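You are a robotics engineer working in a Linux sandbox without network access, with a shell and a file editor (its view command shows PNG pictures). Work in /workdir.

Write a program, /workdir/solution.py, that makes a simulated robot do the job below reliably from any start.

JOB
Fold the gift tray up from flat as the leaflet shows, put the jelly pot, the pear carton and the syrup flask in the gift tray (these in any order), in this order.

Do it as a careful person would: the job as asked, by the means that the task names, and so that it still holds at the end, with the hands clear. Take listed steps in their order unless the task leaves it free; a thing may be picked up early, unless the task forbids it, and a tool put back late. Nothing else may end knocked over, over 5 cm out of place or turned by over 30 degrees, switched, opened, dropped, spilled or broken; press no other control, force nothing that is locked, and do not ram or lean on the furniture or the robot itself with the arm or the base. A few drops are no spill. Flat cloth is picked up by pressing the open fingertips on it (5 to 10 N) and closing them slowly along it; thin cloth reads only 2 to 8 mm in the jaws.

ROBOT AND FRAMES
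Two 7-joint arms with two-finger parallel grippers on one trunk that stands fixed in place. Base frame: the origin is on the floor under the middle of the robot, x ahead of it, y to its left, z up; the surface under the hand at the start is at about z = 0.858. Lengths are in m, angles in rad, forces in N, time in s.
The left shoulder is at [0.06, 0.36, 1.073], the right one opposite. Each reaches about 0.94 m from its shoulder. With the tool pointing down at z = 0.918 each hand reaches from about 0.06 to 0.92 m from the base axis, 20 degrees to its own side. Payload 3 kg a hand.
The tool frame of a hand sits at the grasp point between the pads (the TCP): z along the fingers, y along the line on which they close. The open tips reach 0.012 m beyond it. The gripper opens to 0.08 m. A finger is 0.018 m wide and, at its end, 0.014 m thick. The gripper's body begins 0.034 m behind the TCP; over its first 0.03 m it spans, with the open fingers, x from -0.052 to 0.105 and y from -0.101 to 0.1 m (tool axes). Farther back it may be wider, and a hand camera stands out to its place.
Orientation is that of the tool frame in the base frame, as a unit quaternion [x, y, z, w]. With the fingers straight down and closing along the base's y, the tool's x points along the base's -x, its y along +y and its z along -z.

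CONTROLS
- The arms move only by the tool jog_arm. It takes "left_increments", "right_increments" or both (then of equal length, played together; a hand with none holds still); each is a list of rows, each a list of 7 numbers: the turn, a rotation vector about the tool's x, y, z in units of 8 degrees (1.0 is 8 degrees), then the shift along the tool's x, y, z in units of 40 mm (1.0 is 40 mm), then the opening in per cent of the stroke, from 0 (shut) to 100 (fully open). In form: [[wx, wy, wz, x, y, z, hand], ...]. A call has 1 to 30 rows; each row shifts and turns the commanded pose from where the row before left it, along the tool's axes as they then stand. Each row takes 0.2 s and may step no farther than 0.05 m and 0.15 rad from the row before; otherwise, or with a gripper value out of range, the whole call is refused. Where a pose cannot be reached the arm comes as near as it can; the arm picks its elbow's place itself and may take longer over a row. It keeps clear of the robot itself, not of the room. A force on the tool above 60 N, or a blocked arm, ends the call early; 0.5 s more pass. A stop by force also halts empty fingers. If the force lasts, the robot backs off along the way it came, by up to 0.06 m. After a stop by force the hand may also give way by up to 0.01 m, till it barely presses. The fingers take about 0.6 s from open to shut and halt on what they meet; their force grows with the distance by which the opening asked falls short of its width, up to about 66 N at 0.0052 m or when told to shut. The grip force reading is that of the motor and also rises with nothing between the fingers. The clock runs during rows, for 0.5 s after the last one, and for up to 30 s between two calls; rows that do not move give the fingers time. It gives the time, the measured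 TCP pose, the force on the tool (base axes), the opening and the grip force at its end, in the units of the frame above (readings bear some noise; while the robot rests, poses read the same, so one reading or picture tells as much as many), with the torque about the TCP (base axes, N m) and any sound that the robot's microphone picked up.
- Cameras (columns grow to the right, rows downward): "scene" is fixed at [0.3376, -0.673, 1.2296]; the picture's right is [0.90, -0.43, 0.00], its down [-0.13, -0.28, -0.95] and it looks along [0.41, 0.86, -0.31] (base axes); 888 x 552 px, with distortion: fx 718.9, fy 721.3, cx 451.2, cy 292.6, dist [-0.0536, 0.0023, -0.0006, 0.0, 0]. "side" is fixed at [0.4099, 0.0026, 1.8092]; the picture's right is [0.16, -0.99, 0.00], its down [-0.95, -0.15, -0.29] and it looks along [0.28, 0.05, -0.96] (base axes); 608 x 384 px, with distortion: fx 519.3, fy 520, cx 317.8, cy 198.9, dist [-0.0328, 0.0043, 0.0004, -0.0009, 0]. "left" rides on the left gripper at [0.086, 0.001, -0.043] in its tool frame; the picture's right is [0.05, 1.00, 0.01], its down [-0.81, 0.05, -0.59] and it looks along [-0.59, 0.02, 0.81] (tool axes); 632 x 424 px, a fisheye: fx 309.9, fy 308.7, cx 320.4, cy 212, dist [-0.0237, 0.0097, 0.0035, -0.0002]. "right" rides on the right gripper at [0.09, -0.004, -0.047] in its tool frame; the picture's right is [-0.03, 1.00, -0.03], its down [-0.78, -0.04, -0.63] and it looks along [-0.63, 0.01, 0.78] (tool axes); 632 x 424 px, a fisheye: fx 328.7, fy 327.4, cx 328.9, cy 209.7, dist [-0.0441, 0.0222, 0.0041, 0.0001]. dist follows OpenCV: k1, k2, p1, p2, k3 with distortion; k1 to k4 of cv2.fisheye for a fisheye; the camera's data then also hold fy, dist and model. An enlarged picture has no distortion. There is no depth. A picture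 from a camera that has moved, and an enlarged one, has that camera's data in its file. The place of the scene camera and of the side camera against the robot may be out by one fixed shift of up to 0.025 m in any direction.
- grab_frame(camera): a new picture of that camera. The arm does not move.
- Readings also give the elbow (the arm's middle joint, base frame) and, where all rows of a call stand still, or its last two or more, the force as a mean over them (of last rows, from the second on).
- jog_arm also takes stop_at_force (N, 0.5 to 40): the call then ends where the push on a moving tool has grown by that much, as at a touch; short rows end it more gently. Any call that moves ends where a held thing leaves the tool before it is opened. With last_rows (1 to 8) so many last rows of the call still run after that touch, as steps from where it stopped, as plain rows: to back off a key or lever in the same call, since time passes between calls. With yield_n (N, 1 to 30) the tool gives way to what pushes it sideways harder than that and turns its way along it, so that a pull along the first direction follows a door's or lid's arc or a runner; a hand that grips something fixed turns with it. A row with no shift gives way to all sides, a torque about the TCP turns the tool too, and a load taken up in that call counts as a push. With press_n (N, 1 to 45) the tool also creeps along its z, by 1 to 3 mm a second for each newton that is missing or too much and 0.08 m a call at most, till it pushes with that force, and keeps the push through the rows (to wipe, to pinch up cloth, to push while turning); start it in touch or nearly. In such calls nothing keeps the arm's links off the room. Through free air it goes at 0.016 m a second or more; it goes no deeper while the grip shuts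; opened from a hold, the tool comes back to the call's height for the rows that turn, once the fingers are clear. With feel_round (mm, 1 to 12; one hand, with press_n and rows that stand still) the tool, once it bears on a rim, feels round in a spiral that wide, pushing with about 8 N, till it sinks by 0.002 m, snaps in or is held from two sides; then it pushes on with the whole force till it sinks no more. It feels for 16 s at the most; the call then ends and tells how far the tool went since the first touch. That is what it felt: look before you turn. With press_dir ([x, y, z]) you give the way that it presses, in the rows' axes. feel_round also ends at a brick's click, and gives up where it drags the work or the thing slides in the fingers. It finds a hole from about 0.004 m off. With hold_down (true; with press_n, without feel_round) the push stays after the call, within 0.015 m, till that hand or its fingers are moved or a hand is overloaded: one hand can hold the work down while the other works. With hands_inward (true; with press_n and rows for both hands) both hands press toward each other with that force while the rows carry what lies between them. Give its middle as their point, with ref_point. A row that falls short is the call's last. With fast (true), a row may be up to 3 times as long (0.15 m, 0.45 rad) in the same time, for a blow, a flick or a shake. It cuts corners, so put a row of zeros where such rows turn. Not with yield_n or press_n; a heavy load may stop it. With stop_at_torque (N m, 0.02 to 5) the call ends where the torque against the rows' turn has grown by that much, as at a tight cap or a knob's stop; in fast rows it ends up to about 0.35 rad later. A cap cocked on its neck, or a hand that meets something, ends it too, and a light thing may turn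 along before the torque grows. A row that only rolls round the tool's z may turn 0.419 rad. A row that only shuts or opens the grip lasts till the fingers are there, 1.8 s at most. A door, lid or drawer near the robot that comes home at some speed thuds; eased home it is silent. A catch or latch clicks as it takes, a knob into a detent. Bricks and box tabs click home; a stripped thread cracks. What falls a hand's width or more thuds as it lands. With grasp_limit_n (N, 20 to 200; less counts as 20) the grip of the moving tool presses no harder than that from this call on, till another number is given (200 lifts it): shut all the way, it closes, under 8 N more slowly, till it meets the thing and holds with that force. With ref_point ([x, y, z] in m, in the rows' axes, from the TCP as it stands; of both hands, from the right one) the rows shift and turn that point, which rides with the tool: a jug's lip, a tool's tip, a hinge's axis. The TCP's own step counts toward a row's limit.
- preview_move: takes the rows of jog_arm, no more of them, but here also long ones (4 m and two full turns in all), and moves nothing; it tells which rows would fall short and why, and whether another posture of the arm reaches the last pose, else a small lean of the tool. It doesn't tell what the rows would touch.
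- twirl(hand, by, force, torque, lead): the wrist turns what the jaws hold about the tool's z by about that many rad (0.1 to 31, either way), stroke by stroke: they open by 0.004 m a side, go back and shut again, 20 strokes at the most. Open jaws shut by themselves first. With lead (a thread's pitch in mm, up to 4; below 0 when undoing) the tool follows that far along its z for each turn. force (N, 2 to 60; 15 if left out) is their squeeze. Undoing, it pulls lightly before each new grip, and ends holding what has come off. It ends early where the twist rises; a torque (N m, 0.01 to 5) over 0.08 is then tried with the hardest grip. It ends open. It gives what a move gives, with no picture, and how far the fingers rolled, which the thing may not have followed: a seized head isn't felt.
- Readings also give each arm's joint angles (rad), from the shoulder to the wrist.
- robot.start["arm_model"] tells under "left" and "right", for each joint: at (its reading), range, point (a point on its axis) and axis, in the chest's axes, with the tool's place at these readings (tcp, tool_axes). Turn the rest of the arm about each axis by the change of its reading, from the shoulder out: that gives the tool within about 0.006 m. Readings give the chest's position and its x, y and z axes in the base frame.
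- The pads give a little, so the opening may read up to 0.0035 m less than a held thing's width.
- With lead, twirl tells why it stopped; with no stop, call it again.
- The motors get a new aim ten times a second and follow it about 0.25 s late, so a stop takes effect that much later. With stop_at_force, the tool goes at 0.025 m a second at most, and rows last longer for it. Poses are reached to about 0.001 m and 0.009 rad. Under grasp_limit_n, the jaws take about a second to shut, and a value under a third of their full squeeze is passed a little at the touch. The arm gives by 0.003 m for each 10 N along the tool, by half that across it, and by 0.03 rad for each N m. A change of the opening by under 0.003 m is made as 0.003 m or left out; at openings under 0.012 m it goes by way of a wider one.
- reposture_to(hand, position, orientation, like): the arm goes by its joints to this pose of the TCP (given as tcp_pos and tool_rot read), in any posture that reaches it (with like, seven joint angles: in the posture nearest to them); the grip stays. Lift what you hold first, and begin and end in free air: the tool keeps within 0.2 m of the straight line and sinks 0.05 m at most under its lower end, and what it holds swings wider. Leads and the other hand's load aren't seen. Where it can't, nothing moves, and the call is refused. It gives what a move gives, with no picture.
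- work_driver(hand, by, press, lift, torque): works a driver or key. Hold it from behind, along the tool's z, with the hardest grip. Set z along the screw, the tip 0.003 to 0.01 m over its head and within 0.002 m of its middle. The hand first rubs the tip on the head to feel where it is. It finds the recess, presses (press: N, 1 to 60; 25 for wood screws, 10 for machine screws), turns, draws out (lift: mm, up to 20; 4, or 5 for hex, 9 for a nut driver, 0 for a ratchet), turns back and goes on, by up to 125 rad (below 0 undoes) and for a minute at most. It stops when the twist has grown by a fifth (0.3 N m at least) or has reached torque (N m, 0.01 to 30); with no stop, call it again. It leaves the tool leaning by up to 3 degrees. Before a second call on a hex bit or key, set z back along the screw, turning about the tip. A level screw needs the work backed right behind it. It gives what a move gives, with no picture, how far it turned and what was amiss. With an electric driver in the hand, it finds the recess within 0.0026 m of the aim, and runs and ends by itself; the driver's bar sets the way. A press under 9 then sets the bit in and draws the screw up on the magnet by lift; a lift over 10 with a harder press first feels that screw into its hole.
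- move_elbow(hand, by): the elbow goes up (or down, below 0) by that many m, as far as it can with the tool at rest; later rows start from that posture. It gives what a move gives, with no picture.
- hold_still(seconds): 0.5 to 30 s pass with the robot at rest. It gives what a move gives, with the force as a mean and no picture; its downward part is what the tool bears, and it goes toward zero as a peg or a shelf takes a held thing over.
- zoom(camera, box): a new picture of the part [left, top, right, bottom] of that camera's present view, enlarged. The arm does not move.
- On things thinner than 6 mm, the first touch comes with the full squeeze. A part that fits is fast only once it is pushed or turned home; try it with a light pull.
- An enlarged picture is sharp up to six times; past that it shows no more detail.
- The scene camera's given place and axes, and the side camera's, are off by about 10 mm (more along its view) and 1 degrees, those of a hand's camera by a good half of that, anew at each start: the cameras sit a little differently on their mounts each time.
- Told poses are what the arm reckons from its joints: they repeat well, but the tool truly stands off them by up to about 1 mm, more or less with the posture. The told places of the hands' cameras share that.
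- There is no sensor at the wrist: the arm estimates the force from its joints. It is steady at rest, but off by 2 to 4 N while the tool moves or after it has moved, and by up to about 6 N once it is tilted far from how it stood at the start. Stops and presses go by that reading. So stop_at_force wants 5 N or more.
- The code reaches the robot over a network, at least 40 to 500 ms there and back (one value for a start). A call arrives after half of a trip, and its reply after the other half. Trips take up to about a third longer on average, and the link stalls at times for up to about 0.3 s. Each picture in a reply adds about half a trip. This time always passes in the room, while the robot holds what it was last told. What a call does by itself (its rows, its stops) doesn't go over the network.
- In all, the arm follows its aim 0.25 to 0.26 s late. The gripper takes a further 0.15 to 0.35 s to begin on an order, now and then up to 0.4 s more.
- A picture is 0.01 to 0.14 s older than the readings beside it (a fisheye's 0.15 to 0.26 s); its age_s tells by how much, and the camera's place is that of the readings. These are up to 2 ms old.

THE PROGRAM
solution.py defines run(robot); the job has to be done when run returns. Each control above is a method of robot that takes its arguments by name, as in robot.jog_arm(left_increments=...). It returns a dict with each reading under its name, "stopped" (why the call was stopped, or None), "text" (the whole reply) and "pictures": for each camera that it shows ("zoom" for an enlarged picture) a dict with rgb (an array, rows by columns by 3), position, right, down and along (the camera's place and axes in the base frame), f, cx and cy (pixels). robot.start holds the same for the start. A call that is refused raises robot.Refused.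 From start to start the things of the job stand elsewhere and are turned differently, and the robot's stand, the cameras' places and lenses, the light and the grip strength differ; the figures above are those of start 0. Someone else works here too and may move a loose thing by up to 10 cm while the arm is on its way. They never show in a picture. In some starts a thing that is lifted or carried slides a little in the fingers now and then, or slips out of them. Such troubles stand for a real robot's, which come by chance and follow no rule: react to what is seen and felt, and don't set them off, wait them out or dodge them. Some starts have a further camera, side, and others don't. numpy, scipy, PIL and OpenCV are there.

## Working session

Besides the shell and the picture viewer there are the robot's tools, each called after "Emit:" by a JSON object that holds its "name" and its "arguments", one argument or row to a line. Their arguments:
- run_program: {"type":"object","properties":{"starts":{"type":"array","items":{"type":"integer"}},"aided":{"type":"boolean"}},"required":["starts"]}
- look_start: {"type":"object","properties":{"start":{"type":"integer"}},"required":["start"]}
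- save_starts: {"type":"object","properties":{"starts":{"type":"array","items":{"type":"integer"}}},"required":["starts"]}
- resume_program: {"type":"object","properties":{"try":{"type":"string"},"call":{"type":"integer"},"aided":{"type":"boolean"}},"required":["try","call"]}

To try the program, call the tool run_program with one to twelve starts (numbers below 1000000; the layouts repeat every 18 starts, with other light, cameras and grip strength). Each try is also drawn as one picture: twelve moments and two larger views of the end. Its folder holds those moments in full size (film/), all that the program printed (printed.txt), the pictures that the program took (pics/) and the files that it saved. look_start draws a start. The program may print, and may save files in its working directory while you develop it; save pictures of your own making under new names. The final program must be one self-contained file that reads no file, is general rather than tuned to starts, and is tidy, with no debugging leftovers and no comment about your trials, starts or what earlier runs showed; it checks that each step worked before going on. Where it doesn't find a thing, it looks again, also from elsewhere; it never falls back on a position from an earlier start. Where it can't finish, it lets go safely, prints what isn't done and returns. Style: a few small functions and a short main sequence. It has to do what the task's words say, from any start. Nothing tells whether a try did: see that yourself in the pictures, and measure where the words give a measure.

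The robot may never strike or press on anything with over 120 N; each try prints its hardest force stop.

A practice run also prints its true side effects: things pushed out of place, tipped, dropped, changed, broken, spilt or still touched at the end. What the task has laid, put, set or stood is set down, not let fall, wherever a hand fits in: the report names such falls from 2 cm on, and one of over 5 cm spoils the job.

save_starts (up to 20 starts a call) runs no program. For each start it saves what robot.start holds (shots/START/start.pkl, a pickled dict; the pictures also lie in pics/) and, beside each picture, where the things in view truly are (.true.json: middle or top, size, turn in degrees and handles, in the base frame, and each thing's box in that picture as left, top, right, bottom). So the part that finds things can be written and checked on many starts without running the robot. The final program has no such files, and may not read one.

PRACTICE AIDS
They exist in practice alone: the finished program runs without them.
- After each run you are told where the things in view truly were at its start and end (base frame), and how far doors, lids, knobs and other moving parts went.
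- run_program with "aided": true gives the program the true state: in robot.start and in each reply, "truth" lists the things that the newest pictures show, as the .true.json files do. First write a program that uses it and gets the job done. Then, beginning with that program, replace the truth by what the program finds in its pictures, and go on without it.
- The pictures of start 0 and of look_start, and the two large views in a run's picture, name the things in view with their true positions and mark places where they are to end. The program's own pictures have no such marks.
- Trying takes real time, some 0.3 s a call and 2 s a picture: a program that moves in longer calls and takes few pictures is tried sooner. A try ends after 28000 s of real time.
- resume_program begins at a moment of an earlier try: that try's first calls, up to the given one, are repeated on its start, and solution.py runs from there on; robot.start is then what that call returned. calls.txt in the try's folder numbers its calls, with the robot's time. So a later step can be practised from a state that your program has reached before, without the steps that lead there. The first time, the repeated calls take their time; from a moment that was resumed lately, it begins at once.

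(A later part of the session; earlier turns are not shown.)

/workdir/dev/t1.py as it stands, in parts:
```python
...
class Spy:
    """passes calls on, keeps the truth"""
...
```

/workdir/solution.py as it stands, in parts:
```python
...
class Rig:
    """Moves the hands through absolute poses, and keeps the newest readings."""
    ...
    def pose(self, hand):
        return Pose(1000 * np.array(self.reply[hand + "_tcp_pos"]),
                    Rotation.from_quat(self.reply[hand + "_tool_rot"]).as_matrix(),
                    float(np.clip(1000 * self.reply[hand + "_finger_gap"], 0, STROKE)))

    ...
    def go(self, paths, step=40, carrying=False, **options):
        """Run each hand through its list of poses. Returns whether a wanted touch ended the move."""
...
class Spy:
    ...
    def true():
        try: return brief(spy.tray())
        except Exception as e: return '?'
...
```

```bash
cd /workdir && cat src/b_see.py src/c_plan.py src/e_items.py
```

```text
# ---------------------------------------------------------------- seeing the tray

# A quarter of the flat blank's edges as (u, v) corners, listed by the creases that they swing on.
EDGES = {(): [[(104.7, 48), (104.7, 23)], [(108.8, 23), (108.8, 48)]],
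         ("wall",): [[(0, 115), (110, 115)]],
         ("ear", "wall"): [[(111, 112.8), (148, 110.8), (173, 97), (173, 74)]],
         ("outer",): [[(113, 0), (113, 20)], [(113, 51), (113, 66)], [(118, 68.3), (162, 68.3)]],
         ("top", "outer"): [[(160, 0), (160, 64)]],
         ("inner", "top", "outer"): [[(168, 64), (215, 61.2), (215, 50)], [(215, 21), (215, 0)]]}
CREASE_U = {"ear": EAR_U, "outer": HALF_U, "top": 161.2, "inner": 168}


class View:
    """A hand camera's picture. Its mount error is a shift and a turn in the camera's own axes."""

    def __init__(self, hand, picture, mount):
        self.hand, self.lens = hand, picture
        self.rgb = cv2.GaussianBlur(np.asarray(picture["rgb"], np.float32), (0, 0), .8) + 4
        self.red = self.rgb[..., 0] / (self.rgb[..., 0] + self.rgb[..., 1])
        logs = np.log(self.rgb)
        self.tints = logs[..., ::2] - logs[..., 1:2]
        self.tints -= np.median(self.tints[:len(logs) // 2], axis=(0, 1))
        self.remount(mount)

    def remount(self, mount):
        told = np.column_stack([self.lens[axis] for axis in ("right", "down", "along")])
        self.p = 1000 * np.array(self.lens["position"]) + told @ mount[:3]
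        self.R = told @ Rotation.from_rotvec(mount[3:], degrees=True).as_matrix()

    def pixels(self, points):
        x, y, z = np.moveaxis((points - self.p) @ self.R, -1, 0)
        r = np.hypot(x, y) + 1e-9
        t = np.arctan2(r, z)
        scale = t * np.polyval([*self.lens["dist"][::-1], 1], t * t) / r
        return np.stack([self.lens["cx"] + self.lens["f"] * scale * x, self.lens["cy"] + self.lens["fy"] * scale * y], -1)

    def tint(self, points):
        """How much redder and bluer than the wood, which fills most of the view, those points look."""
        return sample(self.tints, self.pixels(points))


def sample(image, pixels):
    """The image's values at those pixels; NaN outside it."""
    flat = pixels.reshape(-1, 2).astype(np.float32)
    grid = np.resize(flat, (len(flat) // 1024 + 1, 1024, 2))
    values = cv2.remap(image, grid, None, cv2.INTER_LINEAR, borderValue=[np.nan] * 4)
    return values.reshape(-1, *image.shape[2:])[:len(flat)].reshape(pixels.shape[:-1] + image.shape[2:])


def crease_of(panel, s, w):
    return {"wall": (panel, w), "ear": (panel, s, w)}.get(panel, (panel, s))


@cache
def flat_edges(spacing):
    """Along the flat blank's edges: a point, one just beyond the edge and one just over the card."""
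    runs = []
    for panels, s, w in product(EDGES, (1, -1), (1, -1)):
        triples = []
        for a, b in (side for corners in EDGES[panels] for side in zip(np.array(corners), corners[1:])):
            n = max(1, round(np.linalg.norm(b - a) / spacing))
            out = np.cross(UP, unit([*(b - a), 0]))
            triples += [np.r_[a + t * (b - a), 0] + [0 * UP, out, UP] for t in (np.arange(n) + .5) / n]
        runs.append(([crease_of(panel, s, w) for panel in panels], np.array(triples) * [s, w, 1]))
    return runs


def edges(tray, spacing=5):
    """Points on the card's edges as it is folded now, the ways out of the card, and its normals."""
    runs = []
    for creases, triples in flat_edges(spacing):
        for crease in creases:
            way = crease[1] * np.eye(3)[int(crease[0] == "wall")]
            pivot = way * CREASE_U.get(crease[0], HALF_V)
            triples = (triples - pivot) @ turn([way[1], -way[0], 0], tray.angle(*crease)).T + pivot
        runs.append(triples)
    points, beyond, over = np.moveaxis(np.concatenate(runs) @ [tray.u, tray.v, UP], 1, 0)
    return points + tray.at(0, 0, CARD / 2), beyond - points, over - points


def on_face(view, points, normals):
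    return points + CARD / 2 * normals * np.sign(((view.p - points) * normals).sum(-1, keepdims=True))


def contrast(views, tray, reach, shifts=np.zeros((1, 3))):
    """How well the red ends at the card's edges, from 0 to 1, for each shift of the tray."""
    points, outs, normals = edges(tray, 5 if reach < 5 else 20)
    drops = []
    for view in views:
        face = on_face(view, points, normals) + shifts[:, None]
        drops.append(sample(view.red, view.pixels(face - reach * outs)) - sample(view.red, view.pixels(face + reach * outs)))
    return np.nan_to_num(np.clip(np.array(drops) / .08, -1, 1)).mean((0, 2))


def search_tray(views, tray, span, swing):
    """Try all places within span of the guess, turned by up to swing."""
    for step in (12, 4):
        ticks = step * np.arange(-(span // step), span // step + 1)
        shifts = np.array(list(product(ticks, ticks, [0])))
        yaws = tray.yaw + np.arange(-swing, swing + 1, step / 2)
        scores = np.array([contrast(views, replace(tray, yaw=yaw), 1.3 * step, shifts) for yaw in yaws])
        i, j = np.unravel_index(scores.argmax(), scores.shape)
        tray, span, swing = replace(tray, x=tray.x + shifts[j, 0], y=tray.y + shifts[j, 1], yaw=yaws[i]), 20, 8
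    return tray


def search_fold(views, tray, crease):
    """Try all angles of one crease; for an end wall, together with those of its inner wall."""
    if crease[0] == "outer":
        shapes = [(a, .1 * b, .9 * b) for a in range(0, 75, 3) for b in range(0, 130, 7)] + [(90, 90, 90)]
        choices = [dict(zip([crease, ("top", crease[1]), ("inner", crease[1])], shape)) for shape in shapes]
    else:
        choices = [{crease: a} for a in range(-80 if crease[0] == "ear" else 0, 100, 2)]
    return max(map(tray.folded, choices), key=lambda choice: contrast(views, choice, 2)[0])


def match_edges(view, tray, reach):
    """For the edge points that show: their numbers, the pixels where the red ends, and the way across."""
    points, outs, normals = edges(tray)
    face = on_face(view, points, normals)
    pixels = view.pixels(face)
    way = (view.pixels(face + np.cross(outs, normals)) - pixels) @ [[0, 1], [-1, 0]]
    way /= np.linalg.norm(way, axis=1, keepdims=True) + 1e-9
    spread = (way * (view.pixels(face + outs) - pixels)).sum(1, keepdims=True)
    way *= np.sign(spread)
    offsets = np.arange(-reach, reach + .1, .25)
    line = pixels[:, None] + offsets[:, None] * way[:, None]
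    drop = np.nan_to_num(sample(view.red, line - 1.5 * way[:, None]) - sample(view.red, line + 1.5 * way[:, None]))
    best = drop.argmax(1)
    seen = np.flatnonzero((drop.max(1) > .04) & (abs(offsets[best]) < reach) & (abs(spread[:, 0]) > .15))
    return seen, line[seen, best[seen]], way[seen]


def fit_tray(views, tray, creases=(), mounts=None):
    """Fit the tray's place and those creases to the edges seen; with mounts, correct these as well."""
    hands = list(mounts or ())
    guess = np.array([tray.x, tray.y, tray.yaw, *(tray.angle(*crease) for crease in creases), *np.zeros(6 * len(hands))])
    leeway = np.array([20] * (3 + len(creases)) + [4, 4, 4, .5, .5, .5] * len(hands))

    def model(x):
        for hand, mount in zip(hands, x[3 + len(creases):].reshape(-1, 6)):
            mounts[hand] = mount
        for view in views if hands else ():
            view.remount(mounts[view.hand])
        return Tray(*x[:3], tray.z, {**tray.folds, **dict(zip(creases, x[3:]))})

    def misses(x):
        points, _, normals = edges(model(x))
        return np.concatenate([((view.pixels(on_face(view, points[seen], normals[seen])) - pixels) * way).sum(1)
                               for view, (seen, pixels, way) in zip(views, matches)] + [(x - guess) / leeway])

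    x = guess
    for reach in (16, 10, 6, 4, 3) if hands else (8, 4, 3):
        matches = [match_edges(view, model(x), reach) for view in views]
        x = optimize.least_squares(misses, x, loss="cauchy", f_scale=reach / 5, x_scale=leeway, max_nfev=12).x
    return model(x)


def read_tray(views, tray, creases=()):
    """Find the tray near where it was, and measure those creases."""
    for span, swing in (120, 36), (12, 6):
        tray = fit_tray(views, search_tray(views, tray, span, swing))
        for crease in creases:
            tray = search_fold(views, tray, crease)
    return fit_tray(views, tray, [*creases, *[("inner", crease[1]) for crease in creases if crease[0] == "outer"]])


# ---------------------------------------------------------------- making room

CELL = 4
GRID = np.stack(np.meshgrid(np.arange(200., 1000, CELL), np.arange(-600., 800, CELL), [0.], indexing="ij"), -1)[:, :, 0]
SURVEY = [((400, 560, 0), (420, 20, 0)), ((420, 300, 0), (400, -280, 0)), ((600, 420, -80), (600, -120, 80))]
# As (u, v): what the hands need while they fold, and what the blank and the hands take up while it slides.
FOLD_ROOM = [(s * u * share, w * v * share) for s, w, share in product((1, -1), (1, -1), (1, .8, .6))
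             for u, v in [(300, 0), (300, 35), (265, 70), (265, 110), (220, 135), (190, 190), (140, 210), (60, 240), (0, 240)]]
SLIDE_ROOM = [(s * u, w * v) for s, w in product((1, -1), (1, -1))
              for u, v in [(220, 0), (220, 30), (218, 62), (175, 100), (110, 115), (40, 115)]
              ] + [(225, 100), (-225, -100), (-160, -180)]

# Each cell's distance from the nearest thing, the middle of the board, and points on the other things' feet.
Table = namedtuple("Table", "room board clutter")


def find_blank(rig):
    """Look over the whole table, twice if need be. Returns the blank and the views."""
    for _ in range(2):
        views = [view for poses in SURVEY for view in rig.look(
            {hand: (np.array([x, y, TABLE + 290.]), down(yaw)) for hand, (x, y, yaw) in zip(HAND.values(), poses)})]
        tray = fit_tray(views, search_tray(views, Tray(620, 150, 0, TABLE), 264, 90), mounts=rig.mounts)
        if contrast(views[-2:], tray, 2)[0] > .3:
            return tray, views
    raise Trouble("the flat tray is not to be seen")


def map_table(views, tray):
    """Find the blue board, and all else on the table that is neither wood nor blank."""
    cells = GRID + UP * tray.z
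    tints = np.ma.masked_invalid([view.tint(cells) for view in views])
    tints[np.array([np.linalg.norm(cells - view.p, axis=-1) > 1.8 * (view.p[2] - tray.z) for view in views])] = np.ma.masked
    counts = (abs(tray.local(cells)[..., :2]) > [226, 126]).any(-1) & (cells[..., 0] > 380)
    blue = ndimage.binary_opening((tints[..., 1] - tints[..., 0]).max(0).filled(0) > .55, iterations=2)
    patches = ndimage.label(blue & counts & (np.linalg.norm(cells - tray.at(0, 0, 0), axis=-1) < 480))[0]
    board = (patches == np.bincount(patches[patches > 0], minlength=2)[1:].argmax() + 1)
    odd = np.ma.median(np.hypot(tints[..., 0], tints[..., 1]), 0).filled(0) > .2
    taken = ndimage.binary_opening(odd & counts, iterations=2) | board
    room = CELL * (ndimage.distance_transform_edt(~taken) - ndimage.distance_transform_edt(taken))
    clutter = cells[taken & (CELL * ndimage.distance_transform_edt(~board) > 40)][::3]
    return Table(room, cells[board].mean(0) if board.any() else tray.at(0, 0, 0) - [0, 300, 0], clutter)


def clearances(room, tray, outline):
    points = tray.at(0, 0, 0) + np.array(outline) @ [tray.u, tray.v]
    return ndimage.map_coordinates(room, ((points - GRID[0, 0]) / CELL).T[:2], order=1, mode="nearest")


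def choose_place(room, tray):
    """The place for folding that both arms reach and that has the most room."""
    def worth(place):
        reach = slack("right", place.at(-115, 130, 150), across(place, -1))
        return (min(clearances(room, place, FOLD_ROOM).min(), 45) + 3 * min(reach, 0)
                - .3 * abs(place.x - 500) - .05 * abs(place.y - min(tray.y, 200)) - .6 * abs(place.yaw))

    return max((Tray(*place, tray.z) for place in product((490, 500, 515), range(20, 311, 10), range(-10, 16, 5))), key=worth)


def choose_way(room, tray, goal, diagonal):
    """A way to the goal, bowed as far as it takes to keep the blank off its neighbours."""
    start, end = np.array([[t.x, t.y, t.yaw] for t in (tray, goal)])
    outline = np.array(SLIDE_ROOM) * [diagonal, 1]

    def way(bow):
        return [Tray(*(start + t * (end - start) + 4 * t * (1 - t) * bow * [15, 15, 5]), tray.z) for t in np.linspace(0, 1, 13)]

    def cost(bow):
        return sum((np.maximum(25 - clearances(room, place, outline), 0) ** 2).sum() for place in way(bow)) + 10 * bow @ bow

    return way(min(map(np.array, product(range(-3, 4), repeat=3)), key=cost))


def notch(tray, s, diagonal, play=12, z=0):
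    """A fingertip in a notch between ear and flap; two opposite ones cage the blank without squeezing it."""
    return fingertip(tray.at(s * (173 + play), diagonal * s * (73 + play), z), along(tray, -4 * s), s * tray.u, STROKE)


def slide_blank(rig, room, tray, goal):
    """Feel for the table in two notches, then lead the blank to the goal. Returns the table's height."""
    diagonal = max((1, -1), key=lambda d: min(10, *(slack(HAND[s], *notch(tray, s, d)[:2]) for s in HAND)))

    def cage(*stations):
        return {HAND[s]: [notch(place, s, diagonal, play, z) for place, play, z in stations] for s in HAND}

    def level():
        return np.mean([rig.pose(HAND[s]).p[2] - notch(tray, s, diagonal).p[2] for s in HAND])

    rig.hover({HAND[s]: notch(tray, s, diagonal) for s in HAND}, tray.z + 180, 25)
    if not rig.go(cage((tray, 12, -25)), step=4, stop_at_force=7):
        raise Trouble("the table was not felt")
    z = level() - 2
    rig.go(cage((tray, 12, z), (tray, 0, z)), step=5)
    rig.go(cage(*[(place, 0, z) for place in choose_way(room, tray, goal, diagonal)], (goal, 10, z)), step=15)
    return tray.z + level() - 1


def calibrate(rig, tray):
    """Seen with the hands turned three ways, the flat blank tells how the cameras truly sit."""
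    views = [view for z, left, right in ((170, across(tray, 1), across(tray, -1)), (230, along(tray), along(tray)),
                                         (170, across(tray, 1), slanted(tray)))
             for view in rig.look({"left": (tray.at(140, 0, z), left), "right": (tray.at(-140, 0, z), right)})]
    tray = fit_tray(views, search_tray(views, tray, 48, 12), mounts=rig.mounts)
    return tray, min(contrast([view], tray, 2)[0] for view in views) > .35


def bring_blank(rig):
    """Slide the blank to where both hands can work on it. Returns it and the map of the table."""
    for _ in range(4):
        tray, views = find_blank(rig)
        table = map_table(views, tray)
        goal = choose_place(table.room, tray)
        try:
            goal.z = slide_blank(rig, table.room, tray, goal)
            tray, sure = calibrate(rig, goal)
            if sure and np.abs([tray.x - goal.x, tray.y - goal.y, 2 * (tray.yaw - goal.yaw)]).max() < 15:
                return tray, table
        except Trouble as trouble:
            print(f"Sliding the blank broke off: {trouble}")
    raise Trouble("the blank could not be brought within reach")


# ---------------------------------------------------------------- seeing the gifts

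# Least and greatest length, width and height; the outline of a round one as (radius, height) shares;
# the tints that tell it from other things, by the share of its height at which they lie.
Kind = namedtuple("Kind", "name least most profile marks")
KINDS = [Kind("jelly pot", (41, 41, 55), (55, 55, 73), [(.96, 0), (.96, .8), (.97, 1)], {1: (0, -.5)}),
         Kind("pear carton", (49, 34, 75), (64, 46, 96), None, {1: (-.05, -.05)}),
         Kind("syrup flask", (36, 36, 115), (48, 48, 146),
              [(.98, 0), (.98, .58), (.85, .66), (.44, .8), (.44, .88), (.53, .885), (.53, 1)],
              {.6: (.65, .4), .9: (.15, -.55)})]
Gift = namedtuple("Gift", "kind x y foot yaw length width height")


def gift_edges(kind, shapes, eye):
    """Points on the edges of many guessed shapes, the edges' directions, and which face the eye."""
    x, y, foot, yaw, length, width, height = shapes.T[:, :, None, None]
    base = np.concatenate([x, y, foot], -1)
    gaze = eye - base

    def flat(angle):
        return np.concatenate([np.cos(angle), np.sin(angle), 0 * angle], -1)

    if kind.profile is None:
        a, b = flat(np.radians(yaw)) * length / 2, flat(np.radians(yaw + 90)) * width / 2
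        sides, parts, t = [a, b, -a, -b], [], np.linspace(.15, .85, 3)[:, None]
        shows = [((gaze - side) * side).sum(-1) > 0 for side in sides]
        for i, side in enumerate(sides):
            rim = base + side + (2 * t - 1) * sides[i - 1]
            parts += [(rim + height * UP, sides[i - 1], True), (rim, sides[i - 1], shows[i]),
                      (base + side + sides[i - 1] + t * height * UP, UP, shows[i] ^ shows[i - 1])]
    else:
        (radii, levels), facing = np.transpose(kind.profile), np.arctan2(gaze[..., 1:2], gaze[..., :1])
        ring, arc = np.radians(np.arange(0, 360, 24))[:, None], facing + np.linspace(-.8, .8, 3)[:, None]
        parts = [(base + height * UP + flat(ring) * radii[-1] * length / 2, flat(ring + np.pi / 2), True),
                 (base + flat(arc) * radii[0] * length / 2, flat(arc + np.pi / 2), True)]
        t = np.linspace(.1, .95, kind.most[2] // 14)[:, None]
        r = np.interp(t, levels, radii) * length / 2
        slope = (np.interp(t + .01, levels, radii) * length / 2 - r) / (.01 * height)
        graze = (r + slope * (gaze[..., 2:] - t * height)) / np.hypot(gaze[..., :1], gaze[..., 1:2])
        for sign in (1, -1):
            way = flat(facing + sign * np.arccos(np.clip(graze, -1, 1)))
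            parts.append((base + t * height * UP + r * way, UP + slope * way, abs(graze[..., 0]) < 1))
    points = [part[0] for part in parts]
    return (np.concatenate(points, 1), np.concatenate([np.broadcast_to(part[1], part[0].shape) for part in parts], 1),
            np.concatenate([np.broadcast_to(part[2], part[0].shape[:2]) for part in parts], 1))


def gift_scores(views, kind, shapes, reach):
    """How well each guessed shape fits: its edges should stand out from their surroundings, its tints match."""
    found, wanted, hues = 0, 20, []
    for view in views:
        points, ways, shows = gift_edges(kind, shapes, view.p)
        aside = np.cross(ways, points - view.p)
        pixels = view.pixels(points)
        aside = view.pixels(points + aside * reach / np.linalg.norm(aside, axis=-1, keepdims=True)) - pixels
        steps = np.linalg.norm(np.diff([np.log(sample(view.rgb, pixels + k * aside) + 12) for k in (-3, -1, 1, 3)], axis=0), axis=-1)
        edge = np.tensordot([-.3, 1, -.3], steps / (steps + .12), 1)
        shows = shows & np.isfinite(edge)
        found, wanted = found + np.where(shows, edge, 0).sum(1), wanted + shows.sum(1)
        hues += [np.linalg.norm(view.tint(shapes[:, :3] + share * shapes[:, 6:] * UP) - tint, axis=-1)
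                 for share, tint in kind.marks.items()]
    return found / wanted - .3 * np.ma.masked_invalid(np.clip(hues, .2, .8)).mean(0).filled(.8) + .06


def find_gift(views, kind, places, feet, size=None):
    """Breed the best fitting shape from guesses at the given places. Returns it and its score."""
    rng = np.random.default_rng(0)
    low, high = np.r_[-np.inf, -np.inf, feet[0], -np.inf, size or kind.least], np.r_[np.inf, np.inf, feet[1], np.inf, size or kind.most]
    shapes = np.column_stack([places, rng.uniform([feet[0], 0, *low[4:]], [feet[1], 180, *high[4:]], (len(places), 5))])
    for reach in np.geomspace(5, 1, 20):
        scores = np.concatenate([gift_scores(views, kind, part, reach) for part in np.array_split(shapes, len(shapes) // 500 + 1)])
        shapes = shapes[np.argsort(-scores)]
        best_of_cell = np.unique(shapes[:, :2] // (.4 * reach ** 2), axis=0, return_index=True)[1]
        best = shapes[np.sort(best_of_cell)[:int(12 * reach ** 2)]]
        shapes = np.resize(best, (2000, 7))
        shapes[len(best):] += rng.normal(size=(2000 - len(best), 7)) * reach * [.5, .5, .6, .7 * reach, .6, .6, 1.2]
        shapes = np.clip(shapes, low, high)
    return Gift(kind, *best[0]), scores.max()
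```

```bash
cd /workdir && cat dev/t1.py dev/t3.py dev/t5.py dev/sub.py brief.sh show.sh; ls; ls tries 2>/dev/null | tail -12
```

```text
import pickle
np.set_printoptions(precision=1,suppress=True,linewidth=200)
class Spy:
    """passes calls on, keeps the truth"""
    def __init__(s,robot): s.r=robot; s.T={}; s.start=robot.start; s.Refused=robot.Refused; s.note(robot.start); s.n=0; s.log=[]
    def note(s,r):
        for t in r.get('truth') or []: s.T[t['name']]=t
    def __getattr__(s,n):
        def f(**k):
            r=getattr(s.r,n)(**k); s.note(r); s.n+=1
            x=' | '.join(l for l in r['text'].split('\n') if not l.startswith(('left_','right_','chest','time','stops so far')) and 'joints allow' not in l)
            if n=='jog_arm' and x: print('   .' if 'as was asked' in x or 'left the tool' in x else '  !',s.n,x[:230],*([max(r['left_ft_force'][2],0),r['right_ft_force'][2]] if 'click' in x else []))
            return r
        return f
    def tray(s,z=None):
        T=s.T; t=T['gift tray']; P=lambda n:1000*np.array(T['gift tray '+n]['pivot'])
        a=np.radians(t['yaw']); u=np.array([np.cos(a),np.sin(a),0]); c=[1000*np.array(t['centre'])]
        try:
            u=u+2*unit(P('right outer wall')-P('left outer wall')); c+=[P(n) for n in ('back wall','front wall','left outer wall','right outer wall')]
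        except KeyError: pass
        f=1 if u[1]>0 else -1; u=u*f; c=np.mean(c,0); folds={}
        for n,t2 in T.items():
            if 'now' in t2 and n.startswith('gift tray'):
                e=f if 'right' in n else -f; w=f if 'front' in n else -f
                k=('ear',e,w) if 'ear' in n else ('outer',e) if 'outer' in n else ('top',e) if 'top' in n else ('inner',e) if 'inner' in n else ('wall',w)
                folds[k]=t2['now']
        return Tray(c[0],c[1],np.degrees(np.arctan2(-u[0],u[1])),c[2]-1.5 if z is None else z,folds)
def brief(t):
    a=lambda *k:'%.0f'%t.angle(*k)
    return f"({t.x:.1f} {t.y:.1f} {t.yaw:.1f} z{t.z:.1f}) w {a('wall',1)},{a('wall',-1)}"+''.join(f" {'LR'[s<0]} e{a('ear',s,1)},{a('ear',s,-1)} {a('outer',s)}/{a('top',s)}/{a('inner',s)}" for s in (1,-1))
def chatty(rig,spy,split=0):
    go=rig.go
    def one(paths,*a,**k):
        r=go(paths,*a,**k); t=spy.tray()
        print('    ',spy.n,*[f"{h[0]}{t.local(rig.pose(h).p)} F{rig.force(h)@np.c_[t.u,t.v,UP]} g{rig.pose(h).gap:.0f}" for h in HAND.values()],brief(t)); return r
    def go2(paths,*a,**k):
        if split and len(paths)==1:
            (h,p),=paths.items()
            for i in range(0,len(p),split): r=one({h:p[i:i+split]},*a,**k)
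            return r
        return one(paths,*a,**k)
    rig.go=go2
def endlog(rig,spy,s,split=1):
    go=rig.go; h=HAND[s]
    def one(paths,*a,**k):
        r=go(paths,*a,**k); t=spy.tray(); q=rig.pose(h); p=t.local(q.p); F=rig.force(h)@np.c_[s*t.u,t.v,UP]; A=lambda *k:'%.1f'%t.angle(*k)
        print(f"E{spy.n} {s*p[0]-q.gap/2:.0f}..{s*p[0]+q.gap/2:.0f} z{p[2]-12:.1f} F{F[0]:.0f},{F[1]:.0f},{F[2]:.0f} g{q.gap:.1f}/{rig.reply[h+'_grasp_force']:.0f} e{A('ear',s,1)},{A('ear',s,-1)} {A('outer',s)}/{A('top',s)}/{A('inner',s)} H{rig.force(other(h))@np.c_[s*t.u,UP]} tilt{np.degrees(q.R[:,2]@np.c_[s*t.u,t.v])} yaw{np.degrees(q.R[:,1]@t.v):.1f}"); return r
    def go2(paths,*a,**k):
        if split and list(paths)==[h]:
            p=paths[h]; i=0
            while i<len(p):
                j=i+1
                while j<len(p) and np.allclose(p[j].p,p[i].p) and p[j].gap==p[i].gap: j+=1
                r=one({h:p[i:j]},*a,**k); i=j
                if r: break
            return r
        return one(paths,*a,**k)
    rig.go=go2
    return go
def run(robot):
    spy=Spy(robot); rig=Rig(spy); spy.grab_frame(camera='left'); spy.grab_frame(camera='right'); t=spy.tray(); t.z+=.6; t.y-=.8
    def look():
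        rig.look({"left": (t.at(140, 0, 170), across(t, 1)),"right": (t.at(-140, 0, 170), across(t, -1))}); r=spy.tray(t.z); print(brief(r)); return r
    try:
        print(brief(t)); ph=press_home
        def once(rig,t,s,p):
            go=endlog(rig,spy,s,0); ph(rig,t,s,p); rig.go=go
            if p==7.5: raise Trouble('end')
        globals()['press_home']=once
        lock_end(rig,t,1 if t.angle("outer",1)<80 else -1,0); look()
    except Trouble as e: print('TROUBLE',e)
    finally: print(' '*3000+'.')

import time
STAGE='fold'
def logged(spy):
    g=globals(); LOG=[]
    def keep(tag,views,*extra):
        LOG.append((tag,spy.n,[(v.hand,{k:(cv2.imencode('.png',np.asarray(x))[1] if k=='rgb' else x) for k,x in v.lens.items()}) for v in views],dict(spy.T),{h:m.copy() for h,m in spy.rig.mounts.items()},extra))
        pickle.dump(LOG,open('log.pkl','wb'))
    def true():
        try: return brief(spy.tray())
        except Exception as e: return '?'
    def wrap(name,after):
        f=g[name]
        def w(*a,**k):
            t=time.process_time(); r=f(*a,**k); after(r,time.process_time()-t,*a,**k); return r
        w.__name__=name; g[name]=w
    tt=lambda t:(t.x,t.y,t.yaw,t.z,t.folds)
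    last={}
    def a1(r,dt,views,tray,creases=()):
        if last.get('n')!=spy.n: keep('read',views,tt(tray),list(creases))
        last.update(n=spy.n,views=views)
        if len(views)==1: print(spy.n,' recheck %.1f %.1f c%.2f'%(r.x-tray.x,r.y-tray.y,contrast(views,r,2)[0]))
    wrap('read_tray',a1)
    def told(r,name):
        q=spy.tray(); print(spy.n,name,'err',np.array([r.x-q.x,r.y-q.y,r.yaw-q.yaw]),'c%.2f'%contrast(last['views'],r,2)[0],true()); print('        read',brief(r))
    wrap('try_step',lambda r,dt,rig,tray,step,*a:told(r,step.__name__))
    wrap('survey',lambda r,dt,*a:told(r[0],'survey'))
    def a2(r,dt,rig):
        keep('find',r[1]); print(spy.n,'find',brief(r[0])); print('   true',true())
    wrap('find_blank',a2)
    wrap('choose_place',lambda r,dt,*a:print(spy.n,'place',brief(r)))
    wrap('slide_blank',lambda r,dt,*a:print(spy.n,'slid z %.1f'%r,true()))
    wrap('calibrate',lambda r,dt,*a:print(spy.n,'calib',brief(r[0]),r[1],'true',true(),*spy.rig.mounts.values()))
    def a3(r,dt,views,kind,places,feet,size=None):
        if len(views)==1 or kind is KINDS[0]: keep('gift',views,kind.name,places.mean(0),feet,size)
        g,sc=r; q=spy.T[kind.name]; d=np.array([g.x,g.y,g.foot,g.foot+g.height,g.length])-1000*np.array([*q['centre'][:2],*q['foot_top_z'],q['size'][0]])
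        print(spy.n,' gift',kind.name,len(views),'%.2f'%sc,d.round().astype(int),'' if kind.profile else 'y%.0f'%((g.yaw-q['yaw']+90)%180-90))
    wrap('find_gift',a3)
    wrap('take',lambda r,dt,rig,gift,grip:print(spy.n,'took',gift.kind.name,np.array(grip),'gap %.1f/%.1f'%(rig.pose('right').gap,span(gift,grip)),rig.reply['right_grasp_force']))
    wrap('set_down',lambda r,dt,rig,g,grip:print(spy.n,'set',rig.pose('right').p-around(g,grip).p,rig.force('right')))
    wrap('press_home',lambda r,dt,rig,t,s,p:print(spy.n,'press',p,rig.clicked,rig.force(HAND[s]),'z%.1f'%(t.local(rig.pose(HAND[s]).p)[2]-TIP),'g%.1f'%rig.pose(HAND[s]).gap,rig.reply[HAND[s]+'_grasp_force']))
    return keep,wrap
real_run=run
def run(robot):
    spy=Spy(robot); keep,wrap=logged(spy); R=Rig
    def mk(r): spy.rig=R(r); return spy.rig
    globals()['Rig']=mk; st={}
    wrap('bring_blank',lambda r,*a:st.update(table=r[1]))
    def folded(r,*a):
        print('FOLDED',spy.n); pickle.dump((vars(r),tuple(st['table']),spy.rig.mounts),open('state.pkl','wb'))
    wrap('fold_tray',folded)
    try: real_run(spy)
    finally: print(' '*3000+'.')
def sub(f,a,b):
    f={'A':'a_base','B':'b_see','C':'c_plan','D':'d_fold','E':'e_items','F':'f_fill'}.get(f,f)
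    if '.' not in f: f='/workdir/src/'+f+'.py'
    s=open(f).read(); assert s.count(a)==1,(f,a,s.count(a)); open(f,'w').write(s.replace(a,b))
#!/bin/bash
./show.sh $1 '^[^ ]|^  !' ${2:-150} | python3 -c "
import sys,re
out=[];sc={}
def flush():
    global sc
    if sc: print('   ',' | '.join(k+' '+','.join(v) for k,v in sc.items()))
    sc={}
for l in sys.stdin:
    l=l.rstrip(); w=l.split()
    if len(w)>2 and w[1]=='gift':
        e=[int(x) for x in re.search(r'\[(.*)\]',l)[1].split()]; d=max(abs(e[0]),abs(e[1]))
        sc.setdefault(w[3],[]).append(('('+w[5][1:]+')') if d>25 else w[5][1:]+('' if d<=3 and abs(e[3])<=5 else str(e))); continue
    flush()
    if len(w)>1 and w[1] in('find','slid','calib','survey'): continue
    if len(w)>2 and w[2]=='err':
        e=max(abs(float(x)) for x in re.search(r'\[(.*?)\]',l)[1].split()); print(w[0],w[1][:6]+('' if e<1.8 else '!%.1f'%e),end='; '); continue
    l=l.replace('heard: click, click','CLICK').replace('(the readings are from after the stop)','').replace('out of reach, approached as far as the arm can','OOR').replace('; the commanded pose is now the measured one','')
    print(l,end='; ' if len(w)>1 and (w[1] in ('took','recheck','place') or 'CLICK' in l) else '\n')
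flush()
"
#!/bin/bash
# show.sh N [pattern]: key lines of the last N runs
for d in $(ls -d runs/* | tail -${1:-1}); do echo "== $d"; grep -v '^ *\.\?$' $d/printed.txt | grep -E "${2:-^[^ ]|^  !}" | sed 's/ *$//; s/  */ /g; s/\[ /[/g; s/ [LR] e-\?0,-\?0 -\?0\/-\?0\/-\?0//g' | cut -c1-${3:-230}; done
brief.sh
det.sh
dev
ends.sh
l2.sh
last.sh
mont.py
pics
pics.sh
runs
shots
show.sh
solution.py
src
start0
v
```

```bash
cd /workdir && ls runs | tail -6; d=runs/089_start0; ls $d; grep -v '^ *\.\?$' $d/printed.txt | cut -c1-220 | tail -50; sed -n 170,200p $d/calls.txt | cut -c1-260
```

```text
087_start2
088_start2
089_start0
089_start1
089_start3
089_start4
calls.txt
film
film.png
log.pkl
pics
printed.txt
solution.py
state.pkl
154 press 9.3 True [-2.5 -2.2 41.2] z5.2 g12.6 0.1
159 lock_end err [-0.1  0.3 -0.1] c0.41 (504.4 238.0 -4.2 z857.5) w 89,89 L e90,90 89/91/88 R e90,90 89/87/92
        read (504.3 238.3 -4.3 z858.1) w 89,89 L e90,90 90/90/90 R e80,80 89/90/98
FOLDED 159
172  gift jelly pot 3 0.30 [1 0 1 1 0] 
172  gift pear carton 3 0.35 [ 1  0 -3  1  0] y-0
172  gift syrup flask 3 0.30 [-1  1  0  1  0] 
172 survey err [0.2 0.5 0.3] c0.37 (500.0 181.2 -4.7 z857.5) w 89,89 L e90,90 89/88/92 R e90,90 89/87/92
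        read (500.2 181.7 -4.4 z858.1) w 89,89 L e90,90 90/90/90 R e90,90 90/90/90
175  gift pear carton 1 0.28 [ 1  1 -3  1  0] y1
178 took pear carton [-18.5   0.   24.   26. ] gap 39.6/42.0 14.6
  ! 179 heard: crack
180  recheck -0.1 -1.9 c0.29
   . 182 stopped in row 18 (right hand): the force on the tool changed by as much as was asked; the commanded pose now lies on the row's line, as far along as the tool got
183 set [ 0.6  0.4 -2.6] [ 0.8 -0.2  1.8]
193  gift jelly pot 3 0.29 [ 0 -1  1  1  0] 
193  gift jelly pot 3 0.17 [-17 395 -12 -12   0] 
193  gift pear carton 3 0.18 [  48 -622   -3    0    0] y32
193  gift pear carton 3 0.32 [0 1 0 3 0] y0
193  gift syrup flask 3 0.30 [ 1  0 -2 -1  0] 
193  gift syrup flask 3 0.09 [-199  507   -6   -5    0] 
193 survey err [-0.3  0.6  0.3] c0.34 (500.0 181.2 -4.7 z857.5) w 89,89 L e90,90 89/88/92 R e90,90 89/87/92
        read (499.7 181.8 -4.4 z858.1) w 89,89 L e90,90 90/90/90 R e90,90 90/90/90
196  gift jelly pot 1 0.19 [1 2 1 1 0] 
199 took jelly pot [30  0 24 26] gap 48.6/47.3 19.5
201  recheck -0.3 -1.5 c0.34
   . 203 stopped in row 17 (right hand): the force on the tool changed by as much as was asked; the commanded pose now lies on the row's line, as far along as the tool got
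204 set [0.6 0.2 1.5] [1.6 1.5 0.9]
214  gift jelly pot 3 0.09 [  85 -502    3    2    0] 
214  gift jelly pot 3 0.29 [0 2 3 3 0] 
214  gift pear carton 3 0.18 [  42 -617    4    7    0] y41
214  gift pear carton 3 0.32 [0 1 0 3 0] y2
214  gift syrup flask 3 0.30 [0 1 0 1 0] 
214  gift syrup flask 3 0.07 [-198  509   -7   -6    0] 
214 survey err [-0.3  0.7  0.2] c0.35 (500.0 181.2 -4.7 z857.5) w 89,89 L e90,90 89/88/92 R e90,90 89/87/92
        read (499.7 181.9 -4.5 z858.1) w 89,89 L e90,90 90/90/90 R e90,90 90/90/90
217  gift syrup flask 1 0.28 [-1  0  0  1  0] 
220 took syrup flask [15  0 24 26] gap 23.8/23.4 19.7
222  recheck -0.5 -1.7 c0.33
   . 224 stopped in row 16 (right hand): the force on the tool changed by as much as was asked; the commanded pose now lies on the row's line, as far along as the tool got
225 set [0.3 0.6 0.2] [1.  0.3 2.4]
235  gift jelly pot 3 0.10 [  65 -511   -1   -2    0] 
235  gift jelly pot 3 0.25 [0 1 2 2 0] 
235  gift pear carton 3 0.18 [  50 -623   -2    1    0] y-31
235  gift pear carton 3 0.32 [0 2 0 2 0] y0
235  gift syrup flask 3 0.10 [  18 -142    3    5    0] 
235  gift syrup flask 3 0.30 [-1  1  2  3  0] 
235 survey err [-0.5  0.7  0.1] c0.33 (500.0 181.2 -4.7 z857.5) w 89,89 L e90,90 89/88/92 R e90,90 89/87/92
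        read (499.5 181.9 -4.6 z858.1) w 89,89 L e90,90 90/90/90 R e90,90 90/90/90
The tray is folded, and the three gifts stand in it.
170 441.1 s jog_arm
171 441.5 s grab_frame
172 442.1 s grab_frame
173 449.8 s jog_arm
174 452.9 s jog_arm
175 453.4 s grab_frame
176 455.5 s jog_arm
177 458.5 s jog_arm
178 462.0 s jog_arm
179 467.7 s jog_arm
180 468.1 s grab_frame
181 470.0 s jog_arm
182 474.4 s jog_arm
183 476.4 s jog_arm
184 478.9 s jog_arm
185 485.6 s jog_arm
186 485.9 s grab_frame
187 486.5 s grab_frame
188 490.5 s jog_arm
189 490.9 s grab_frame
190 491.5 s grab_frame
191 494.8 s jog_arm
192 495.2 s grab_frame
193 495.8 s grab_frame
194 505.3 s jog_arm
195 509.6 s jog_arm
196 510.0 s grab_frame
197 512.1 s jog_arm
198 515.1 s jog_arm
199 518.8 s jog_arm
200 522.9 s jog_arm
```

```bash
cd /workdir && python3 - <<'E'
import json,glob
for f in sorted(glob.glob('shots/*/pics/*side.true.json')+glob.glob('shots/*/*side.true.json'))[:3]:
    for t in json.load(open(f)) if isinstance(json.load(open(f)),list) else json.load(open(f)).get('things',[]):
        if 'carton' in t['name']: print(f,t)
E
cat > dev/t6.py <<'E'
def run(robot):
    spy=Spy(robot); rig=Rig(spy); spy.grab_frame(camera='right')
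    print(spy.T['pear carton'])
    p=rig.pose('right')
    for g in (44,43,42,41.5,41,40.5,40,39.5,39,38.5,38,37.5,37,36,35):
        rig.go({'right':[p._replace(gap=48)]*3+[p._replace(gap=g)]*5},grasp_limit_n=20)
        print(g,'gap %.2f'%rig.pose('right').gap,rig.reply['right_grasp_force'],rig.reply['time'],'crack' in rig.reply['text'])
    print(' '*3000+'.')
E
cat src/*.py dev/t1.py dev/t6.py > solution.py
```

```text
shots/0/pics/000_side.true.json {'name': 'pear carton', 'centre': [0.591, -0.2, 0.915], 'size': [0.06, 0.043, 0.091], 'yaw': 162.0, 'tilt': 0, 'foot_top_z': [0.87, 0.96], 'box': [431, 250, 481, 292]}
shots/1/pics/000_side.true.json {'name': 'pear carton', 'centre': [0.638, -0.026, 0.921], 'size': [0.06, 0.043, 0.084], 'yaw': -173.0, 'tilt': 0, 'foot_top_z': [0.879, 0.963], 'box': [231, 230, 266, 266]}
shots/10/pics/000_side.true.json {'name': 'pear carton', 'centre': [0.743, -0.127, 0.909], 'size': [0.057, 0.041, 0.08], 'yaw': 28.0, 'tilt': 0, 'foot_top_z': [0.869, 0.949], 'box': [356, 121, 394, 164]}
```

Emit:
{"name": "resume_program", "arguments": {
  "try": "089_start0",
  "call": 177,
  "aided": true
}}

```text
start 0: the program ran to its end; ended at 511 s after 17 calls; force stops 1, the hardest at 79 N; side effects: gt pears broken; picture: runs/090_start0/film.png
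truly, at the start (base frame, m): gift tray middle [0.638, 0.159, 0.859], turned -42.0 degrees; jelly pot middle [0.517, -0.149, 0.901], turned -99.0 degrees; gift tray inside top [0.641, 0.162, 0.861], turned -42.0 degrees; pear carton middle [0.591, -0.2, 0.915], turned 162.0 degrees; syrup flask middle [0.667, -0.227, 0.931], turned -177.0 degrees; gift tray left back ear middle [0.596, 0.319, 0.859], turned to 0.0 degrees (shut 90.0, open 0.0); gift tray left inner wall middle [0.497, 0.288, 0.859], turned to 0.0 degrees (shut 90.0, open 0.0); gift tray left wall top middle [0.517, 0.27, 0.859], turned to 0.0 degrees (shut 90.0, open 0.0); gift tray left outer wall middle [0.537, 0.252, 0.859], turned to 0.0 degrees (shut 90.0, open 0.0); gift tray right board middle [0.598, -0.188, 0.864], turned -113.0 degrees; hazelnut cup middle [0.559, -0.398, 0.896], turned -132.0 degrees; gift tray left front ear middle [0.475, 0.187, 0.859], turned to 0.0 degrees (shut 90.0, open 0.0); juice glass middle [0.688, 0.466, 0.901], turned 84.0 degrees; gift tray back wall middle [0.7, 0.226, 0.859], turned to 0.0 degrees (shut 90.0, open 0.0); gift tray front wall middle [0.577, 0.092, 0.859], turned to 0.0 degrees (shut 90.0, open 0.0); juice glass middle [0.699, 0.566, 0.901], turned 84.0 degrees
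truly, at the end (base frame, m): gift tray middle [0.5, 0.181, 0.859], turned -95.0 degrees; jelly pot middle [0.517, -0.149, 0.901], turned -99.0 degrees; gift tray inside top [0.504, 0.181, 0.861], turned -95.0 degrees; pear carton middle [0.592, -0.199, 0.915], turned 162.0 degrees; syrup flask middle [0.667, -0.227, 0.931], turned -177.0 degrees; gift tray right board middle [0.598, -0.188, 0.864], turned -113.0 degrees; hazelnut cup middle [0.559, -0.398, 0.896], turned -132.0 degrees; juice glass middle [0.688, 0.466, 0.901], turned 84.0 degrees; juice glass middle [0.699, 0.566, 0.901], turned 84.0 degrees; gift tray right back ear middle [0.528, 0.069, 0.883], turned to 89.6 degrees (shut 90.0, open 0.0); gift tray left wall top middle [0.508, 0.291, 0.908], turned to 87.7 degrees (shut 90.0, open 0.0); gift tray right wall top middle [0.491, 0.072, 0.908], turned to 87.4 degrees (shut 90.0, open 0.0); gift tray right outer wall middle [0.491, 0.068, 0.884], turned to 89.4 degrees (shut 90.0, open 0.0); gift tray right inner wall middle [0.491, 0.075, 0.884], turned to 91.8 degrees (shut 90.0, open 0.0); oat cup middle [0.568, -0.503, 0.896], turned -111.0 degrees; gift tray left outer wall middle [0.509, 0.295, 0.884], turned to 89.4 degrees (shut 90.0, open 0.0)
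truly, parts that move: gift tray left back ear turns from 90 (shut) to 0 (open) degrees: 0 at the start, -74.5 to 156.1 on the way, 89.6 at the end; gift tray left inner wall turns from 90 (shut) to 0 (open) degrees: 0 at the start, 0 to 128.2 on the way, 91.5 at the end; gift tray left wall top turns from 90 (shut) to 0 (open) degrees: 0 at the start, 0 to 90.9 on the way, 87.7 at the end; gift tray left outer wall turns from 90 (shut) to 0 (open) degrees: 0 at the start, -0.1 to 90.6 on the way, 89.4 at the end; gift tray left front ear turns from 90 (shut) to 0 (open) degrees: 0 at the start, -78.9 to 160.4 on the way, 89.6 at the end; gift tray back wall turns from 90 (shut) to 0 (open) degrees: 0 at the start, -0.1 to 159.6 on the way, 89.4 at the end; gift tray front wall turns from 90 (shut) to 0 (open) degrees: 0 at the start, -0.1 to 161.7 on the way, 89.4 at the end; gift tray right front ear turns from 90 (shut) to 0 (open) degrees: 0 at the start, -78.9 to 156.7 on the way, 89.6 at the end
                                                                                                                                                                                                                                                                                                                                                                                                                                                                                                                                                                                                                                                                                                                                                                                                                                                                                                                                                                                                                                                                                                                                                                                                                                                                                                                                                                                                                                      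                                                                                                                                                                                                                                                                                                                                                                                                                                                                                                                                                                                                                                                                                                                                                                                                                                                                                                                                                                                                                                                                                                                                                            .
```

```bash
cd /workdir && ./show.sh 1 '.' 400
```

```text
== runs/090_start0
{'name': 'pear carton', 'centre': [0.591, -0.2, 0.915], 'size': [0.06, 0.043, 0.091], 'yaw': 162.0, 'tilt': 0, 'foot_top_z': [0.87, 0.96]}
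44 gap 44.60 0.2 462.8 False
43 gap 42.50 4.7 465.5 False
42 gap 42.50 5.5 468.6 False
 . 5 heard: crack | stopped in row 7 (right hand): the held thing left the tool; the commanded pose is now the measured one
41.5 gap 41.80 0.1 472.6 False
41 gap 41.80 0.1 475.7 False
40.5 gap 40.30 0.1 478.8 False
40 gap 40.00 0.0 482.1 False
39.5 gap 38.90 0.0 485.7 False
39 gap 38.90 0.0 489.2 False
38.5 gap 38.90 0.0 492.7 False
38 gap 39.20 0.0 496.2 False
37.5 gap 39.20 0.0 499.5 False
37 gap 36.40 0.0 503.2 False
36 gap 36.40 0.0 506.9 False
35 gap 36.40 0.0 510.8 False
```

```bash
cd /workdir && grep -H "took" runs/*/printed.txt | cut -c1-140; grep -H "crack" runs/*/printed.txt | cut -c1-140; python3 - <<'E'
import json,glob
for n in range(18):
    T={}
    for f in glob.glob(f'shots/{n}/pics/*.true.json'):
        for t in json.load(open(f)): T[t['name']]=t
    print(n,[T[k]['size'] for k in ('jelly pot','pear carton','syrup flask') if k in T])
E
```

```text
runs/073_start17/printed.txt:179 took pear carton [-76.2   0.   24.   26. ] gap 58.3/59.2 17.7
runs/073_start17/printed.txt:200 took jelly pot [ 0  0 24 26] gap 44.2/42.8 17.9
runs/073_start17/printed.txt:219 took jelly pot [ 0  0 24 26] gap 43.7/42.8 19.0
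runs/073_start17/printed.txt:240 took syrup flask [15  0 24 26] gap 23.0/23.5 18.0
runs/089_start0/printed.txt:178 took pear carton [-18.5   0.   24.   26. ] gap 39.6/42.0 14.6
runs/089_start0/printed.txt:199 took jelly pot [30  0 24 26] gap 48.6/47.3 19.5
runs/089_start0/printed.txt:220 took syrup flask [15  0 24 26] gap 23.8/23.4 19.7
runs/089_start1/printed.txt:167 took pear carton [ 6.6  0.  24.  26. ] gap 42.2/43.8 18.1
runs/089_start1/printed.txt:188 took jelly pot [30  0 24 26] gap 46.6/44.7 17.2
runs/089_start1/printed.txt:209 took syrup flask [30 12 24 26] gap 23.8/23.1 18.5
runs/089_start3/printed.txt:183 took syrup flask [15 12 24 26] gap 22.2/20.6 18.9
runs/089_start3/printed.txt:204 took jelly pot [30  0 24 26] gap 43.9/42.9 18.4
runs/089_start3/printed.txt:225 took pear carton [-31.9  12.   24.   26. ] gap 42.2/43.0 18.8
runs/089_start0/printed.txt:  ! 179 heard: crack
runs/090_start0/printed.txt:   . 5 heard: crack | stopped in row 7 (right hand): the held thing left the tool; the commanded pose is now theTraceback (most recent call last):
  File "<stdin>", line 5, in <module>
TypeError: string indices must be integers, not 'str'
```

```bash
cd /workdir && cat > dev/t6.py <<'E'
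def run(robot):
    spy=Spy(robot); rig=Rig(spy)
    def ask(h,*gs,**k):
        t=rig.reply['time']; p=rig.sent[h]
        rig.go({h:[p._replace(gap=g) for g in gs]},**k)
        return '%s>%.1f/%.1f(%.1fs)'%(gs[-1],rig.pose(h).gap,rig.reply[h+'_grasp_force'],rig.reply['time']-t)+('CRACK' if 'crack' in rig.reply['text'] else '')
    print('sep',[(ask('left',50),ask('left',g))[1] for g in (44,43.6,43.2,42.8,42.4,42,41.6,41.2)])
    print('small',[ask('left',g) for g in (50,44,43.5,43,42.5,42,41.5,41,40.5,40,39.5,39,38)])
    print('same',[ask('left',50,g) for g in (44,43.6,43.2,42.8,42.4,42,41.6,41.2)])
    print('same3',[ask('left',50,50,50,g,g,g) for g in (44,43.6,43.2,42.8,42.4,42,41.6,41.2)])
    print('lim',[(ask('left',50,grasp_limit_n=20),ask('left',g))[1] for g in (44,43.6,43.2,42.8,42.4,42,41.6,41.2)])
    for g in np.arange(44.5,40,-.3):
        ask('right',50,grasp_limit_n=20); print(ask('right',round(g,1)),ask('right',round(g,1),round(g,1)))
    print(' '*3000+'.')
E
cat src/*.py dev/t1.py dev/t6.py > solution.py
```

```text
(no output)
```

Emit:
{"name": "resume_program", "arguments": {
  "try": "089_start0",
  "call": 177
}}

```text
start 0: the program ran to its end; ended at 628 s after 107 calls; force stops 0; side effects: gt pears broken; picture: runs/091_start0/film.png
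truly, at the start (base frame, m): gift tray middle [0.638, 0.159, 0.859], turned -42.0 degrees; jelly pot middle [0.517, -0.149, 0.901], turned -99.0 degrees; gift tray inside top [0.641, 0.162, 0.861], turned -42.0 degrees; pear carton middle [0.591, -0.2, 0.915], turned 162.0 degrees; syrup flask middle [0.667, -0.227, 0.931], turned -177.0 degrees; gift tray left back ear middle [0.596, 0.319, 0.859], turned to 0.0 degrees (shut 90.0, open 0.0); gift tray left inner wall middle [0.497, 0.288, 0.859], turned to 0.0 degrees (shut 90.0, open 0.0); gift tray left wall top middle [0.517, 0.27, 0.859], turned to 0.0 degrees (shut 90.0, open 0.0); gift tray left outer wall middle [0.537, 0.252, 0.859], turned to 0.0 degrees (shut 90.0, open 0.0); gift tray right board middle [0.598, -0.188, 0.864], turned -113.0 degrees; hazelnut cup middle [0.559, -0.398, 0.896], turned -132.0 degrees; gift tray left front ear middle [0.475, 0.187, 0.859], turned to 0.0 degrees (shut 90.0, open 0.0); juice glass middle [0.688, 0.466, 0.901], turned 84.0 degrees; gift tray back wall middle [0.7, 0.226, 0.859], turned to 0.0 degrees (shut 90.0, open 0.0); gift tray front wall middle [0.577, 0.092, 0.859], turned to 0.0 degrees (shut 90.0, open 0.0); juice glass middle [0.699, 0.566, 0.901], turned 84.0 degrees
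truly, at the end (base frame, m): gift tray middle [0.5, 0.181, 0.859], turned -95.0 degrees; jelly pot middle [0.517, -0.149, 0.901], turned -99.0 degrees; gift tray inside top [0.504, 0.181, 0.861], turned -95.0 degrees; pear carton middle [0.592, -0.199, 0.915], turned 162.0 degrees; syrup flask middle [0.667, -0.227, 0.931], turned -177.0 degrees; gift tray right board middle [0.598, -0.188, 0.864], turned -113.0 degrees; hazelnut cup middle [0.559, -0.398, 0.896], turned -132.0 degrees; juice glass middle [0.688, 0.466, 0.901], turned 84.0 degrees; juice glass middle [0.699, 0.566, 0.901], turned 84.0 degrees; gift tray left wall top middle [0.508, 0.291, 0.908], turned to 87.7 degrees (shut 90.0, open 0.0); gift tray right wall top middle [0.491, 0.072, 0.908], turned to 87.4 degrees (shut 90.0, open 0.0); gift tray right outer wall middle [0.491, 0.068, 0.884], turned to 89.4 degrees (shut 90.0, open 0.0); gift tray right inner wall middle [0.491, 0.075, 0.884], turned to 91.8 degrees (shut 90.0, open 0.0); oat cup middle [0.568, -0.503, 0.896], turned -111.0 degrees; gift tray left outer wall middle [0.509, 0.295, 0.884], turned to 89.4 degrees (shut 90.0, open 0.0); gift tray left inner wall middle [0.508, 0.288, 0.884], turned to 91.5 degrees (shut 90.0, open 0.0)
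truly, parts that move: gift tray left back ear turns from 90 (shut) to 0 (open) degrees: 0 at the start, 0 to 0 on the way, 0 at the end; gift tray left inner wall turns from 90 (shut) to 0 (open) degrees: 0 at the start, 0 to 91.5 on the way, 91.5 at the end; gift tray left wall top turns from 90 (shut) to 0 (open) degrees: 0 at the start, 0 to 87.7 on the way, 87.7 at the end; gift tray left outer wall turns from 90 (shut) to 0 (open) degrees: 0 at the start, 0 to 89.4 on the way, 89.4 at the end; gift tray left front ear turns from 90 (shut) to 0 (open) degrees: 0 at the start, 0 to 0 on the way, 0 at the end; gift tray back wall turns from 90 (shut) to 0 (open) degrees: 0 at the start, 0 to 0 on the way, 0 at the end; gift tray front wall turns from 90 (shut) to 0 (open) degrees: 0 at the start, 0 to 0 on the way, 0 at the end; gift tray right wall top turns from 90 (shut) to 0 (open) degrees: 87.4 at the start, 87.4 to 87.4 on the way, 87.4 at the end
                                                                                                                                                                                                                                                                                                                                                                                                                                                                                                                                                                                                                                                                                                                                                                                                                                                                                                                                                                                                                                                                                                                                                                                                                                                                                                                                                                                                                                                                                    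                                                                                                                                                                                                                                                                                                                                                                                                                                                                                                                                                                                                                                                                                                                                                                                                                                                                                                                                                                                                                                                                                                              .
```

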